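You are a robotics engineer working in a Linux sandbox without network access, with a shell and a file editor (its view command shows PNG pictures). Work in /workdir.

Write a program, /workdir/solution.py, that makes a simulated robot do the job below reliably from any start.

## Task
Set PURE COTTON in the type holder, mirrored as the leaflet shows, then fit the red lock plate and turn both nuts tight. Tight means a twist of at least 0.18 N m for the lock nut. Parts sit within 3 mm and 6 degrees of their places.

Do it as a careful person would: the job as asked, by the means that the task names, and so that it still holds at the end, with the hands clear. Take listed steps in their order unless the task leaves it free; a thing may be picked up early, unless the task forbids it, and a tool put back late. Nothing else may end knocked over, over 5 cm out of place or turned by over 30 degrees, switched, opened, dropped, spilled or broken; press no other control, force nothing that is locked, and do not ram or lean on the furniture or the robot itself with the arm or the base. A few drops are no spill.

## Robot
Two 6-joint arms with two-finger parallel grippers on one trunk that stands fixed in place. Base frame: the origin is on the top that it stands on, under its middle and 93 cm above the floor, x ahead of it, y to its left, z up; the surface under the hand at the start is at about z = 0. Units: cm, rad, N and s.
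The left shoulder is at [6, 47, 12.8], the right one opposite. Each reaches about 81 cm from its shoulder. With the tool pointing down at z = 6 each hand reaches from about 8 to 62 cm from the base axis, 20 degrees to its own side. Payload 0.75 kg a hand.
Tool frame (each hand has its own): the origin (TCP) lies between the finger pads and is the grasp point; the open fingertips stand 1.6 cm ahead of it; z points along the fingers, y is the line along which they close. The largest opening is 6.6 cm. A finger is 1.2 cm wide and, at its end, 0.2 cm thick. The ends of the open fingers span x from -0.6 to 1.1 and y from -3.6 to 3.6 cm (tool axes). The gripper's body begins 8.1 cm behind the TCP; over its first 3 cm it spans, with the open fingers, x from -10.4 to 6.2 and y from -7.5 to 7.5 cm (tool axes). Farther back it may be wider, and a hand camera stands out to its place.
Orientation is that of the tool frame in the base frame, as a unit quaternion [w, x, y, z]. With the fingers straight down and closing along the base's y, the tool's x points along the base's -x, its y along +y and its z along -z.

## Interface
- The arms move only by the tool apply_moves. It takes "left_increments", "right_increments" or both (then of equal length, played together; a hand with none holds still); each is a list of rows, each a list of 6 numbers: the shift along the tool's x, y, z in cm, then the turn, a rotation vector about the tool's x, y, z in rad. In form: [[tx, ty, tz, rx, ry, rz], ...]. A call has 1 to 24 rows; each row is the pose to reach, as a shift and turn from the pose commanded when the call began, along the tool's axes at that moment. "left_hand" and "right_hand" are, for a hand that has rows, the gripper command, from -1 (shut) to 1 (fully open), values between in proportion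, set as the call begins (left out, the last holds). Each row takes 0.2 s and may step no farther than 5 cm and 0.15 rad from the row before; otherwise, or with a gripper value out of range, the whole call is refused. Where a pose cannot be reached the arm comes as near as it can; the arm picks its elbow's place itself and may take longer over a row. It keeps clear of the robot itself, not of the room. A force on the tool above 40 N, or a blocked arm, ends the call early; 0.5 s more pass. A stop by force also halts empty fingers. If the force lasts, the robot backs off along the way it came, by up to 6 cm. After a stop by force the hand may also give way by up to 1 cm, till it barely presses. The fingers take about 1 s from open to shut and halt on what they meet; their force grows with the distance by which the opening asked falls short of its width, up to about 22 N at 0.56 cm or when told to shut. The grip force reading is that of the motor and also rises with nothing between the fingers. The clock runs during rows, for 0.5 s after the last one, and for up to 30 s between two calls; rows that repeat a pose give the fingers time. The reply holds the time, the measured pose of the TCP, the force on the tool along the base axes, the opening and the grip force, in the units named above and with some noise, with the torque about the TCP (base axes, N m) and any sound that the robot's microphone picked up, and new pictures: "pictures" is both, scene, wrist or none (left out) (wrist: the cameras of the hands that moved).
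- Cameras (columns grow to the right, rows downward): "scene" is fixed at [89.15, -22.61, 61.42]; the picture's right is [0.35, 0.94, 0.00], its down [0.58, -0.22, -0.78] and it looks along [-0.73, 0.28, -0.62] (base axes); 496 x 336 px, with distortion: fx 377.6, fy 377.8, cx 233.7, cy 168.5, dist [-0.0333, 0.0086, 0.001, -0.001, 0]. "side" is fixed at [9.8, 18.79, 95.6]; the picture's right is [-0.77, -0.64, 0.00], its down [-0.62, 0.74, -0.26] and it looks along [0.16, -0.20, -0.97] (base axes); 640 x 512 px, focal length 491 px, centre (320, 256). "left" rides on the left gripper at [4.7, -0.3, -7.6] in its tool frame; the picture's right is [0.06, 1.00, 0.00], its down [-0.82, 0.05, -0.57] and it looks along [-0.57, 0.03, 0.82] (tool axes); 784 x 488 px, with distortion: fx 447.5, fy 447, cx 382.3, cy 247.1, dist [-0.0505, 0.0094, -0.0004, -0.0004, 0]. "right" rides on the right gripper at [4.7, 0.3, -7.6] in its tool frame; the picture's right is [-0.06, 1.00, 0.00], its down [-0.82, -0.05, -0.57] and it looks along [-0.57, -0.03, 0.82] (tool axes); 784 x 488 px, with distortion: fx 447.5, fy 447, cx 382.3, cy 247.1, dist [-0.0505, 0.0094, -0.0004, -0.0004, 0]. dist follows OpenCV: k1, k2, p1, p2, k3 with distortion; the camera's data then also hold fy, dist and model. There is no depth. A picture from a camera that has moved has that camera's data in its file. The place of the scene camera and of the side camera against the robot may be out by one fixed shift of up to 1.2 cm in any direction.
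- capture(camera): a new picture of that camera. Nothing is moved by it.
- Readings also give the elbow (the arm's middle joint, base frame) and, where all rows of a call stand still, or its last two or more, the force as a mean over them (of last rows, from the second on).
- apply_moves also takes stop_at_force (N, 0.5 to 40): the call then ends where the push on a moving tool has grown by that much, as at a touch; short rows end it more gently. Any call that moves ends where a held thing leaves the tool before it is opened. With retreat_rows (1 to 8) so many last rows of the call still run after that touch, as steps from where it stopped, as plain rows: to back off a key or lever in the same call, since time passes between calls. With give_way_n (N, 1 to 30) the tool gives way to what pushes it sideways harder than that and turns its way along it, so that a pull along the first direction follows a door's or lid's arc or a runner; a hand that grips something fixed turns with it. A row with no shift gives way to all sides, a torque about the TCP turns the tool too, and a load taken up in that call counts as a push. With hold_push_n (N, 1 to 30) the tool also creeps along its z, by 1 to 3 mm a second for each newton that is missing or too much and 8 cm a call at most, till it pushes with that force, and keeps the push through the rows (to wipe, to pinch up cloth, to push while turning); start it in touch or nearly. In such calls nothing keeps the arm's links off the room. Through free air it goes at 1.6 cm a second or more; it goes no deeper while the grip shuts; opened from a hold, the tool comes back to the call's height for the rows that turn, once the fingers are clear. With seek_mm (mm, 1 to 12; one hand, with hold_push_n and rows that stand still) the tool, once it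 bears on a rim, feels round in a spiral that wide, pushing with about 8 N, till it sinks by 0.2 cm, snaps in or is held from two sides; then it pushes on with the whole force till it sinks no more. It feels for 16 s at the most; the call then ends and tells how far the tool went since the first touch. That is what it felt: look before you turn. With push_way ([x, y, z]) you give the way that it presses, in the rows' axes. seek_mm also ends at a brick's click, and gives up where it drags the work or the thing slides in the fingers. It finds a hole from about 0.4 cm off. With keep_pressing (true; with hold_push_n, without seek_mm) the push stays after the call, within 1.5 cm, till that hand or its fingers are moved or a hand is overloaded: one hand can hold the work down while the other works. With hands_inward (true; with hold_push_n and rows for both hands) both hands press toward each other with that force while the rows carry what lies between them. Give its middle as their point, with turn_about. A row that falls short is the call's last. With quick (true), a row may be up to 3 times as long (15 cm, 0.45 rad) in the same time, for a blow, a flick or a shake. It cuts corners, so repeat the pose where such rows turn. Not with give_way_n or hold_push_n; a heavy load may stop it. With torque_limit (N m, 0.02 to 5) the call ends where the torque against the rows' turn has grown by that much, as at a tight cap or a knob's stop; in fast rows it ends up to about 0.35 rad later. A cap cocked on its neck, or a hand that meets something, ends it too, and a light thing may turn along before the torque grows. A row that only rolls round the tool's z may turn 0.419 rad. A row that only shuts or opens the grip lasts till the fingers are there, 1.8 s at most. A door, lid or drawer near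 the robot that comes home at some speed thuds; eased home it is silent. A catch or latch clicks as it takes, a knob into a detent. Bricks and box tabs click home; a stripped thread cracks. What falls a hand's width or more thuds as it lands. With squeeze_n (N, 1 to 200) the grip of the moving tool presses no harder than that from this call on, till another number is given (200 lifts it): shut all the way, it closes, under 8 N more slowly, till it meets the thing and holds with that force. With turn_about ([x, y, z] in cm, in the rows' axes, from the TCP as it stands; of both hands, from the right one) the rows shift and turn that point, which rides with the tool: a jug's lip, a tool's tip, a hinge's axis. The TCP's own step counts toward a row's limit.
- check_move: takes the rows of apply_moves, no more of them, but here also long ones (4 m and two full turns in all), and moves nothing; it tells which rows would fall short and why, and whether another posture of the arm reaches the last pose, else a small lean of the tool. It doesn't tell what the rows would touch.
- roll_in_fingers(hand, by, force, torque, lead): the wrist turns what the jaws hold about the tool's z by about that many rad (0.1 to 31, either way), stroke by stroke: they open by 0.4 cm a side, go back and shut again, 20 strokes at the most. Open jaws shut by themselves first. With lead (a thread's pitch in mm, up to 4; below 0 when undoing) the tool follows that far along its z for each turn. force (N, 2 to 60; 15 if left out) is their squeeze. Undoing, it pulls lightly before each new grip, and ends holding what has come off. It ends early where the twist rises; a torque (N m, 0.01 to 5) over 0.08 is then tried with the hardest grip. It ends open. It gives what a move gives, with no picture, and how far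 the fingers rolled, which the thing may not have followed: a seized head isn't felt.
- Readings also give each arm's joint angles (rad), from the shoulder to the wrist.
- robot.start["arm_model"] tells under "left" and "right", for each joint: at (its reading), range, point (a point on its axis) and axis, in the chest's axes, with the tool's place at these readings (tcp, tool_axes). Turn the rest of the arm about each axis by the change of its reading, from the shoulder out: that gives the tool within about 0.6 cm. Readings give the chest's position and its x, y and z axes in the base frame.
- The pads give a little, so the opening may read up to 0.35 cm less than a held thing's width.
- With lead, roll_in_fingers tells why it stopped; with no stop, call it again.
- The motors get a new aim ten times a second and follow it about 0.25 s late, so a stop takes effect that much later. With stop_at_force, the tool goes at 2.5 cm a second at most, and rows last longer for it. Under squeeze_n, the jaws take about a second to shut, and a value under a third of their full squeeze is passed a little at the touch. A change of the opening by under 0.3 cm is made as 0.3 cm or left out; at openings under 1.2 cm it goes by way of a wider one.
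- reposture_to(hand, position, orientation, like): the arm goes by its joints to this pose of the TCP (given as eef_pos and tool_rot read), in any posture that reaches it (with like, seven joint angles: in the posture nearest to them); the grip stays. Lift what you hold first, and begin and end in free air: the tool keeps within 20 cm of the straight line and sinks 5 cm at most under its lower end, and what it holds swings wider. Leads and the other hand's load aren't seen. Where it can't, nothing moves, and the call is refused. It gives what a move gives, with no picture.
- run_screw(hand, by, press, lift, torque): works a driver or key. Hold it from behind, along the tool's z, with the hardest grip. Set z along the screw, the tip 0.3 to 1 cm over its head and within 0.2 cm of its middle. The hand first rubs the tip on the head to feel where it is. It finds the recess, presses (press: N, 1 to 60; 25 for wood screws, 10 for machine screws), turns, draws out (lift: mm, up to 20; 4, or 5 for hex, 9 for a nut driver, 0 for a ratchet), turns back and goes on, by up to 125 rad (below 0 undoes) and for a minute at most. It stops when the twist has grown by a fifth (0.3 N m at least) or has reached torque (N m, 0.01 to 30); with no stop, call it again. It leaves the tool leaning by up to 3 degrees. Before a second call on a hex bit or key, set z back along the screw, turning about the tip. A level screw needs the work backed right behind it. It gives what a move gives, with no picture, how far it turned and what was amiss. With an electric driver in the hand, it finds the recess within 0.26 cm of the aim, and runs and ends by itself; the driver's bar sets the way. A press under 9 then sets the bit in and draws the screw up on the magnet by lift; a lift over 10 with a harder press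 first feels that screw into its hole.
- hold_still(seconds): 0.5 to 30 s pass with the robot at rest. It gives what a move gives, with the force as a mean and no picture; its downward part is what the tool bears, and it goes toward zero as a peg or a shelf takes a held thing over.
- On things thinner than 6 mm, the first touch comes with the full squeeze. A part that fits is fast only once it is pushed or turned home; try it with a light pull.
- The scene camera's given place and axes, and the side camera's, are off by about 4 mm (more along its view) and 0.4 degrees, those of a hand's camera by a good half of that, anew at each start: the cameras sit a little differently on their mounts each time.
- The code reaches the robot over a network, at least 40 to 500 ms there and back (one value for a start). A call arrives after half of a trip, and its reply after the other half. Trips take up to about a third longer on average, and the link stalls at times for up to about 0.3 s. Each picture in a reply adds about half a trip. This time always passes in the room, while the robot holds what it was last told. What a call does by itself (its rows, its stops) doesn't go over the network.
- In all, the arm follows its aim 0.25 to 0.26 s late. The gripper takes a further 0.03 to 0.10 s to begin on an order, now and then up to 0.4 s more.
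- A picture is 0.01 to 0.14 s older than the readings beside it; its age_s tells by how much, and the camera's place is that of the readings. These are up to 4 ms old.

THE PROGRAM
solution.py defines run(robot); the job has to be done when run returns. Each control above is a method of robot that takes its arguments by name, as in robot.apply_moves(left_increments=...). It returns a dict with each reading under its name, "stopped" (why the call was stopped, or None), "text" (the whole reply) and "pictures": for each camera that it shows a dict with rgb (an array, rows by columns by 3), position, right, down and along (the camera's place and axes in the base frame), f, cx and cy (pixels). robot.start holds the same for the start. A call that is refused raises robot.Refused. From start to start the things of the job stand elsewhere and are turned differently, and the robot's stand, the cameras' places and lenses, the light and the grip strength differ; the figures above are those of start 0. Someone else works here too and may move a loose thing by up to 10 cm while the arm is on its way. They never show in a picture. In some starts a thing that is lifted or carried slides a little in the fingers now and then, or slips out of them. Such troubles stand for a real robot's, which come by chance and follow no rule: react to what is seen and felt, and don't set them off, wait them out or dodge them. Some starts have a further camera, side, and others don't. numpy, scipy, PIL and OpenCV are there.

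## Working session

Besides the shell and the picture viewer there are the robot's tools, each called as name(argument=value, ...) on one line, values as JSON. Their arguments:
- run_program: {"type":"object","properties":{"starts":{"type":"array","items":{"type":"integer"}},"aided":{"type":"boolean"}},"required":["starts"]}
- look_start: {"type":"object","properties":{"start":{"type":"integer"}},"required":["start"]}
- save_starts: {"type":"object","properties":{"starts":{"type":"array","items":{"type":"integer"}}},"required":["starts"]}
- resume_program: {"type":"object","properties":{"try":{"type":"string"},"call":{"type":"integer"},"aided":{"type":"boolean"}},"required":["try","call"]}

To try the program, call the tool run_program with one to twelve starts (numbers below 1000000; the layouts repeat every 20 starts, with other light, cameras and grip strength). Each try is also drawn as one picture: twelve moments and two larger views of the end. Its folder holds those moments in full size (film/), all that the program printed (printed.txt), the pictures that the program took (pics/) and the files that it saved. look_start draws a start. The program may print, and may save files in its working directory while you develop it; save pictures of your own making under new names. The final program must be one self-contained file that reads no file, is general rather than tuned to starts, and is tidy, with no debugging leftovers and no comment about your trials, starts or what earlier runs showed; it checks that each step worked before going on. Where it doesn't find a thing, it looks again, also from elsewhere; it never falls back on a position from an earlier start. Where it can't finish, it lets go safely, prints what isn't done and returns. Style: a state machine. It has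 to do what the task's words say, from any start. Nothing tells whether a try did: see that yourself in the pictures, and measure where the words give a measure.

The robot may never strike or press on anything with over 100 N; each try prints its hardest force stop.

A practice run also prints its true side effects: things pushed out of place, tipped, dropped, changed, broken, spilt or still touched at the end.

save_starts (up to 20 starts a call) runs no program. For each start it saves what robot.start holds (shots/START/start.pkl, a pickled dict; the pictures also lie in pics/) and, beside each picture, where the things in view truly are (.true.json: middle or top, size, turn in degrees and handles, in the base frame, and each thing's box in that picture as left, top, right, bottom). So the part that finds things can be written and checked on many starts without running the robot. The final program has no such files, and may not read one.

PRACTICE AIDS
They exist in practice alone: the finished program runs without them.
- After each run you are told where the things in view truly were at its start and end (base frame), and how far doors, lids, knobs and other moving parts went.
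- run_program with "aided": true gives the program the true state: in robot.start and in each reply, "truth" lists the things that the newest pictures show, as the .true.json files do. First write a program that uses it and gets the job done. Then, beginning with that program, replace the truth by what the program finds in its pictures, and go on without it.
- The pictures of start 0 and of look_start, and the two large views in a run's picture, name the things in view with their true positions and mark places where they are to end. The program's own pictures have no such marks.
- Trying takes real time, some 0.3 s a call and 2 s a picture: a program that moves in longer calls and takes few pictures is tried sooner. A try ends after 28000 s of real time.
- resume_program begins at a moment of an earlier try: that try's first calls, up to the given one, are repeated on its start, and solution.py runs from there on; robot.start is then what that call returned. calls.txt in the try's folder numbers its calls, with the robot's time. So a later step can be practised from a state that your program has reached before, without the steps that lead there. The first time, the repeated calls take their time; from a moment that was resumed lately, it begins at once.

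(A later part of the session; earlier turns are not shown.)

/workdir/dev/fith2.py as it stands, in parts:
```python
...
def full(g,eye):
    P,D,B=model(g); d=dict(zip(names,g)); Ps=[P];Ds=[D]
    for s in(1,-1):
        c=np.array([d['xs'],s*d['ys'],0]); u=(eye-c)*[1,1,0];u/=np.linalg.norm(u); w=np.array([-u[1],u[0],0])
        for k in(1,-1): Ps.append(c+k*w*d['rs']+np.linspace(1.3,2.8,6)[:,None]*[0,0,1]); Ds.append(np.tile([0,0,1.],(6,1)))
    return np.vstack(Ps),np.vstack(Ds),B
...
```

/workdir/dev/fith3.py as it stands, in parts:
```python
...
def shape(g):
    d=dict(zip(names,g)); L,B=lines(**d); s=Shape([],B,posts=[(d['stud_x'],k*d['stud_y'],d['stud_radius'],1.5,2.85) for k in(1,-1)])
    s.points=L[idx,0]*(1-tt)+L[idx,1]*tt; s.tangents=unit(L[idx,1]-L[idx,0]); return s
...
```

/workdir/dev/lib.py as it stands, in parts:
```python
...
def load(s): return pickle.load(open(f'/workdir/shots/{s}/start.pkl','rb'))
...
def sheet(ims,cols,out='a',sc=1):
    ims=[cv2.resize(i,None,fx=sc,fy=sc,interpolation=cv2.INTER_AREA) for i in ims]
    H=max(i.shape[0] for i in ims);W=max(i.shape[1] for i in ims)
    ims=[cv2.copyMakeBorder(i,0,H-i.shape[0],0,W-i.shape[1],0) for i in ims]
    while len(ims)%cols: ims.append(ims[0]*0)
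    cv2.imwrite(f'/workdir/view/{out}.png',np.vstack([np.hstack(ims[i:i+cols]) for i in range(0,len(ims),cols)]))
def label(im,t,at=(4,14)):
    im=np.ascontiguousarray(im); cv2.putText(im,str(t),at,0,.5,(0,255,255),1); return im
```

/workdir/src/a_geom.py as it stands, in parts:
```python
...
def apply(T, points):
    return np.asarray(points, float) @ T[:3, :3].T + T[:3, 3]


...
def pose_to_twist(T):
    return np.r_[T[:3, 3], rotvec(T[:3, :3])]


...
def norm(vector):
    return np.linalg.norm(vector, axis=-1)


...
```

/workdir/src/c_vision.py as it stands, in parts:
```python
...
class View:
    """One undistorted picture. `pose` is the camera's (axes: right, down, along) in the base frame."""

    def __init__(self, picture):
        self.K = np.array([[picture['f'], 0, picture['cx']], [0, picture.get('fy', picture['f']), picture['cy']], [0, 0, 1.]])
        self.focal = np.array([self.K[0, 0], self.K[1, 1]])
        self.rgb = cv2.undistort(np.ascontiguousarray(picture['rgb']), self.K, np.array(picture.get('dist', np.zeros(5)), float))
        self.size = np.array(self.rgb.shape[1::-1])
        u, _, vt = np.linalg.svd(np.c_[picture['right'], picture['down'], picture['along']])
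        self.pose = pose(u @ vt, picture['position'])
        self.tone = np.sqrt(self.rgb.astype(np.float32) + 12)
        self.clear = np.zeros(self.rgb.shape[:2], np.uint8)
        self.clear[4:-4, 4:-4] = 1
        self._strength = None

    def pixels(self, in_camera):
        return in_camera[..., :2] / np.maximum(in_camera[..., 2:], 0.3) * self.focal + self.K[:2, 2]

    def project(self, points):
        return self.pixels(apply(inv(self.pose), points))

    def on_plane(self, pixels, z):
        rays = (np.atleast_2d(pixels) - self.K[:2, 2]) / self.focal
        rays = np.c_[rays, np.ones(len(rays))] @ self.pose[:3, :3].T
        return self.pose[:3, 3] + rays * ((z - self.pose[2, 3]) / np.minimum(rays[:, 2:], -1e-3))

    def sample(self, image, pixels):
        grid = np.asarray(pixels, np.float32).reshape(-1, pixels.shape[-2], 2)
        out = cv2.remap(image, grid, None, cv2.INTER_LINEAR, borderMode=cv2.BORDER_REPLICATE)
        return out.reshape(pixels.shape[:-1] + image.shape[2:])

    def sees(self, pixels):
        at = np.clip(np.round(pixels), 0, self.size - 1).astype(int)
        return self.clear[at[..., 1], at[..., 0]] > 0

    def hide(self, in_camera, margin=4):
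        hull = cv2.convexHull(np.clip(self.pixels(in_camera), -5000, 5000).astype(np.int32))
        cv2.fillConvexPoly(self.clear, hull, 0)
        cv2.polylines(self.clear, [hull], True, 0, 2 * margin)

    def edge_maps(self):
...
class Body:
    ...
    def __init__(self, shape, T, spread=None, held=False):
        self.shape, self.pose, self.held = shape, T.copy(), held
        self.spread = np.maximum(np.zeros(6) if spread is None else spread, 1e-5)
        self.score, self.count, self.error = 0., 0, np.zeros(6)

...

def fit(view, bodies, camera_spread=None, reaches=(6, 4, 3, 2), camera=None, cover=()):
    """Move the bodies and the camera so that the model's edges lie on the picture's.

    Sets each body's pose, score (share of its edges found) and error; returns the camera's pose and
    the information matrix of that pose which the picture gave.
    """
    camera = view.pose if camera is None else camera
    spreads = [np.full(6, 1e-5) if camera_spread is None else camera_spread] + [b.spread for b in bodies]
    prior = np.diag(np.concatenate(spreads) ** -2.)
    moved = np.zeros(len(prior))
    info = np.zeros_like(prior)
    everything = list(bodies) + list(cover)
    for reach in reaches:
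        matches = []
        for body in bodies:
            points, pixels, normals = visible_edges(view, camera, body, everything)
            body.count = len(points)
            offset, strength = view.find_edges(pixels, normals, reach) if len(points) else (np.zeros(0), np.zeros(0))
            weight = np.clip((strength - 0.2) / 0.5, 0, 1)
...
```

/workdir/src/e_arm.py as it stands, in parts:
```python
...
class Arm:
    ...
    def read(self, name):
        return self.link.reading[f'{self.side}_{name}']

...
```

```bash
cd /workdir
python3 - <<'EOF'
s=open('/workdir/src/c_vision.py').read()
old=s[s.index("def fit(view"):s.index("    info = np.zeros_like(prior)")]
new='''def fit(view, bodies, reaches=(6, 4, 3, 2), cover=(), doubt=None, start=None):
    """Move the bodies so that their edges lie on the picture's; sets each one's pose, score and error.

    With `doubt`, the covariance of the view's pose, the camera moves too, beginning at `start`.
    Returns the camera's pose and the information matrix of that pose which the picture gave.
    """
    camera = view.pose if start is None else start
    prior = np.diag(np.concatenate([np.full(6, 1e-5)] + [b.spread for b in bodies]) ** -2.)
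    if doubt is not None:
        prior[:6, :6] = np.linalg.inv(doubt)
    moved = np.r_[pose_to_twist(inv(view.pose) @ camera), np.zeros(6 * len(bodies))]
'''
s=s.replace(old,new)
s=s.replace('''    def __init__(self, picture):
        self.K''','''    def __init__(self, picture):
        self.K''')
s=s.replace('''        self._strength = None

    def pixels''','''        self._strength = None
        self.sort_colours()

    def sort_colours(self):
        """Masks of the green mat, of brass and of the red plate; the mat sets the white balance."""
        r, g, b = cv2.split(cv2.GaussianBlur(self.rgb.astype(np.float32), (0, 0), 0.8) + 4)
        green = (g > 1.1 * r) & (g > 1.03 * b)
        if green.sum() > 2000:
            r, b = r * 0.72 / np.median(r[green] / g[green]), b * 0.78 / np.median(b[green] / g[green])
        self.grey = (r + g + b) / 3
        self.yellow = (1 - b / np.minimum(r, g)) * (r > 0.85 * g) * (g > 0.5 * r)
        self.green = (g > 1.19 * r) & (g > 1.08 * b)
        self.brass = self.yellow > 0.36
        self.red = (r > 1.9 * g) & (r > 1.9 * b)

    def pixels''')
s=s.replace('''    def hide(self, in_camera, margin=4):
        hull = cv2.convexHull(np.clip(self.pixels(in_camera), -5000, 5000).astype(np.int32))
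        cv2.fillConvexPoly(self.clear, hull, 0)
        cv2.polylines(self.clear, [hull], True, 0, 2 * margin)
''','''    def scale(self, point):
        """Pixels per cm at a point."""
        return self.focal[0] / max(apply(inv(self.pose), point)[2], 1)

    def shadow(self, points, margin=0):
        """The part of the picture that a convex thing with these corners fills, widened by some pixels."""
        mask = np.zeros(self.clear.shape, np.uint8)
        hull = cv2.convexHull(np.round(np.clip(self.project(points), -5000, 5000)).astype(np.int32))
        cv2.fillConvexPoly(mask, hull, 1)
        if margin >= 1:
            cv2.polylines(mask, [hull], True, 1, 2 * int(margin))
        return mask > 0

    def rectify(self, image, T, xs, ys):
        """The image as it lies on the xy plane of T (rows go with y), and where that plane is in sight."""
        pixels = self.project(apply(T, np.stack(np.meshgrid(xs, ys, [0.]), -1)[:, :, 0]))
        return self.sample(image.astype(np.float32), pixels), self.sees(pixels)
''')
s=s.replace("self.clear = np.zeros(self.rgb.shape[:2], np.uint8)\n        self.clear[4:-4, 4:-4] = 1","self.clear = np.zeros(self.rgb.shape[:2], bool)\n        self.clear[4:-4, 4:-4] = True")
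s=s.replace("return self.clear[at[..., 1], at[..., 0]] > 0","return self.clear[at[..., 1], at[..., 0]]")
open('/workdir/src/c_vision.py','w').write(s)
EOF
cat > dev/t20.py <<'EOF'
from lib import *
ims=[]
for s in (0,1,4,9,12,17):
    v=View(load(s)['pictures']['right' if s%2 else 'left'])
    im=v.rgb[:,:,::-1].copy(); m=im//3
    m[v.green]=(0,90,0); m[v.brass]=(0,140,200); m[v.yellow>.6]=(0,255,255); m[v.red]=(0,0,255)
    ims+= [label(im,s),m]
sheet(ims,4,'a',.5)
EOF
cd dev; python3 t20.py
```

```text
(no output)
```

View /workdir/view/a.png

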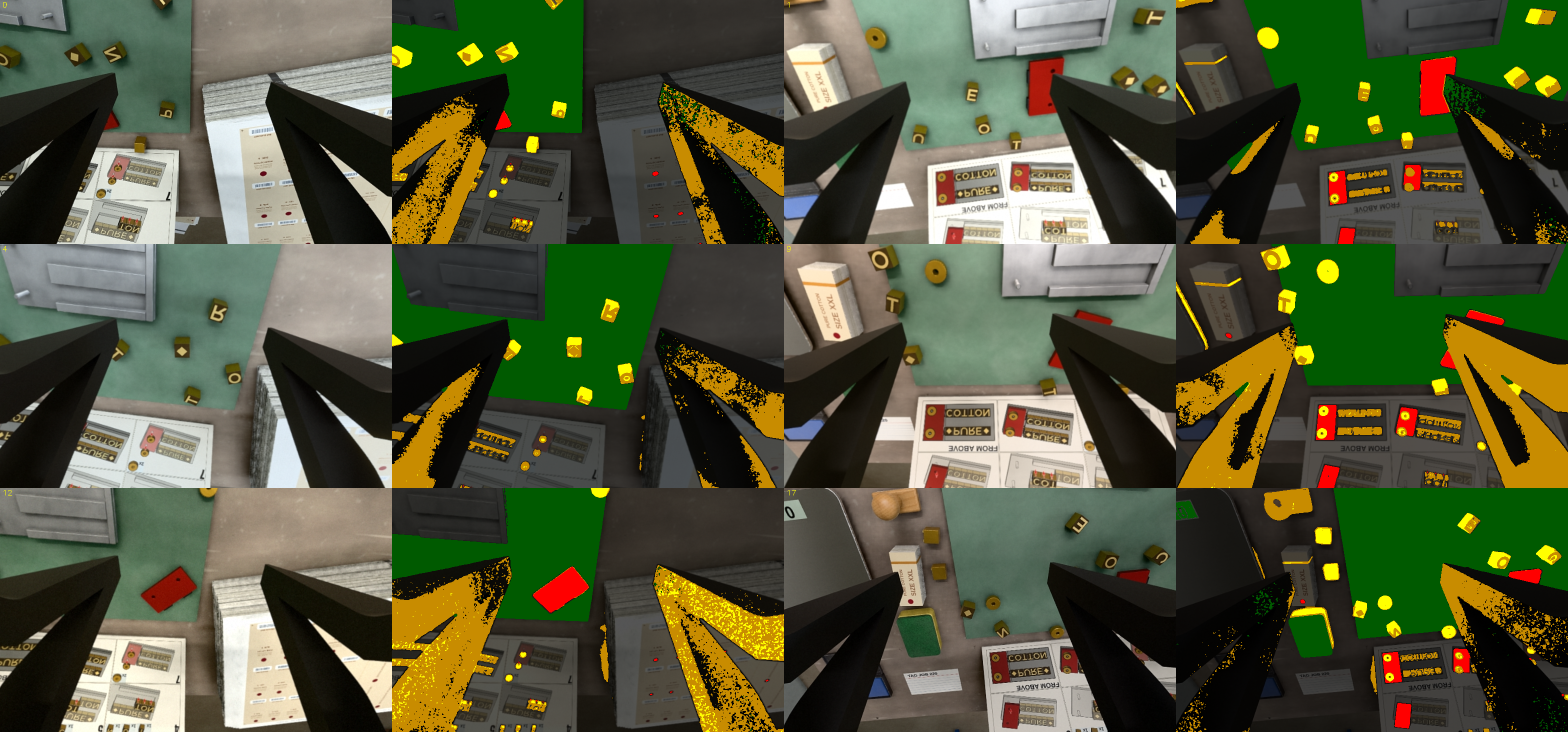

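```bash
cd /workdir; python3 - <<'EOF'
import pickle,numpy as np
s=pickle.load(open('shots/0/start.pkl','rb'))
print(np.round(s['arm_model']['right']['range'],2))
import json
for n in range(20):
    T=json.load(open(f'shots/{n}/pics/000_scene.true.json'))['things']
    names={t['name'] for t in T}
    h=[t for t in T if 'holder' in t['name']][0]
    P=np.array([t['centre'][:2] for t in T if 'type' in t['name'] and 'holder' not in t['name'] or 'nut' in t['name']])
    D=np.linalg.norm(P[:,None]-P,axis=-1)+np.eye(len(P))*99
    print(n,len(T),h['centre'][:2],h['yaw'],'minsep %.1f'%D.min(),[(t['name'].replace('letter ','').replace(' type',''),t['centre'][:2],t['yaw'],t['tilt']) for t in T if t['tilt']>3])
EOF
```

```text
[[-3.05  3.05]
 [-1.82  1.22]
 [ 0.    0.  ]
 [ 0.03  3.11]
 [-3.05  3.05]
 [-1.83  2.2 ]
 [-3.05  3.05]]
0 16 [26.1, -6.6] 83.0 minsep 4.4 [('diamond', [20.3, 20.9], 166.0, 90), ('r', [51.8, 9.3], 84.0, 90)]
1 16 [34.0, 0.6] -90.0 minsep 5.7 [('r', [18.5, 4.8], -109.0, 90)]
2 16 [21.8, 0.4] 98.0 minsep 4.1 []
3 16 [32.8, 5.9] -176.0 minsep 5.5 [('t', [18.4, -20.8], -177.0, 90), ('t', [18.4, 24.3], -111.0, 90), ('lock nut', [20.1, 6.5], -137.0, 43)]
4 16 [34.0, 0.6] -90.0 minsep 4.4 [('e', [23.6, -25.5], 0.0, 90), ('lock plate', [20.2, 22.2], -6.0, 19)]
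5 16 [29.0, -4.4] -90.0 minsep 4.6 [('o', [13.9, 5.6], 149.0, 90)]
6 16 [39.1, -6.1] -96.0 minsep 4.9 [('p', [55.9, -5.9], 72.0, 90), ('n', [18.3, -17.0], -70.0, 90)]
7 16 [29.0, -4.4] -90.0 minsep 5.2 [('e', [30.3, -30.0], -83.0, 90), ('r', [13.6, 17.1], 83.0, 90)]
8 16 [29.0, -4.4] -90.0 minsep 5.9 [('u', [13.2, -11.8], 77.0, 90), ('diamond', [13.3, -23.6], -119.0, 90), ('o', [28.8, -30.1], 148.0, 90), ('c', [13.4, -4.8], -176.0, 90)]
9 16 [34.0, 0.6] -90.0 minsep 4.2 [('r', [55.6, 12.1], -103.0, 90), ('p', [18.8, -9.3], -90.0, 90)]
10 16 [29.0, -4.4] -90.0 minsep 5.2 []
11 16 [27.4, -0.4] -76.0 minsep 4.2 [('u', [32.8, -25.1], -22.0, 90), ('n', [41.5, -24.9], -27.0, 90)]
12 16 [34.0, 0.6] -90.0 minsep 4.9 [('o', [18.6, 13.2], 142.0, 90)]
13 16 [25.7, -2.6] -32.0 minsep 4.1 [('diamond', [31.5, -29.9], 13.0, 90)]
14 16 [27.4, -3.6] -26.0 minsep 4.4 [('diamond', [18.6, 21.0], 156.0, 90), ('r', [30.5, 25.8], 63.0, 90), ('n', [40.9, -24.8], 71.0, 90)]
15 16 [27.6, -5.3] -88.0 minsep 5.2 [('c', [13.8, -11.7], -19.0, 90)]
16 16 [34.0, 0.6] -90.0 minsep 5.5 [('n', [18.9, -16.6], 111.0, 90)]
17 16 [23.5, -1.5] -99.0 minsep 4.7 [('u', [33.0, -25.1], -9.0, 90), ('p', [25.9, 26.0], -106.0, 90), ('t', [39.1, -25.2], 2.0, 90)]
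18 16 [35.9, -2.3] 85.0 minsep 4.8 [('r', [18.6, 18.6], 23.0, 90), ('p', [18.6, -0.7], 114.0, 90)]
19 16 [29.0, -4.4] -90.0 minsep 4.1 [('o', [13.3, 3.8], 109.0, 90)]
```

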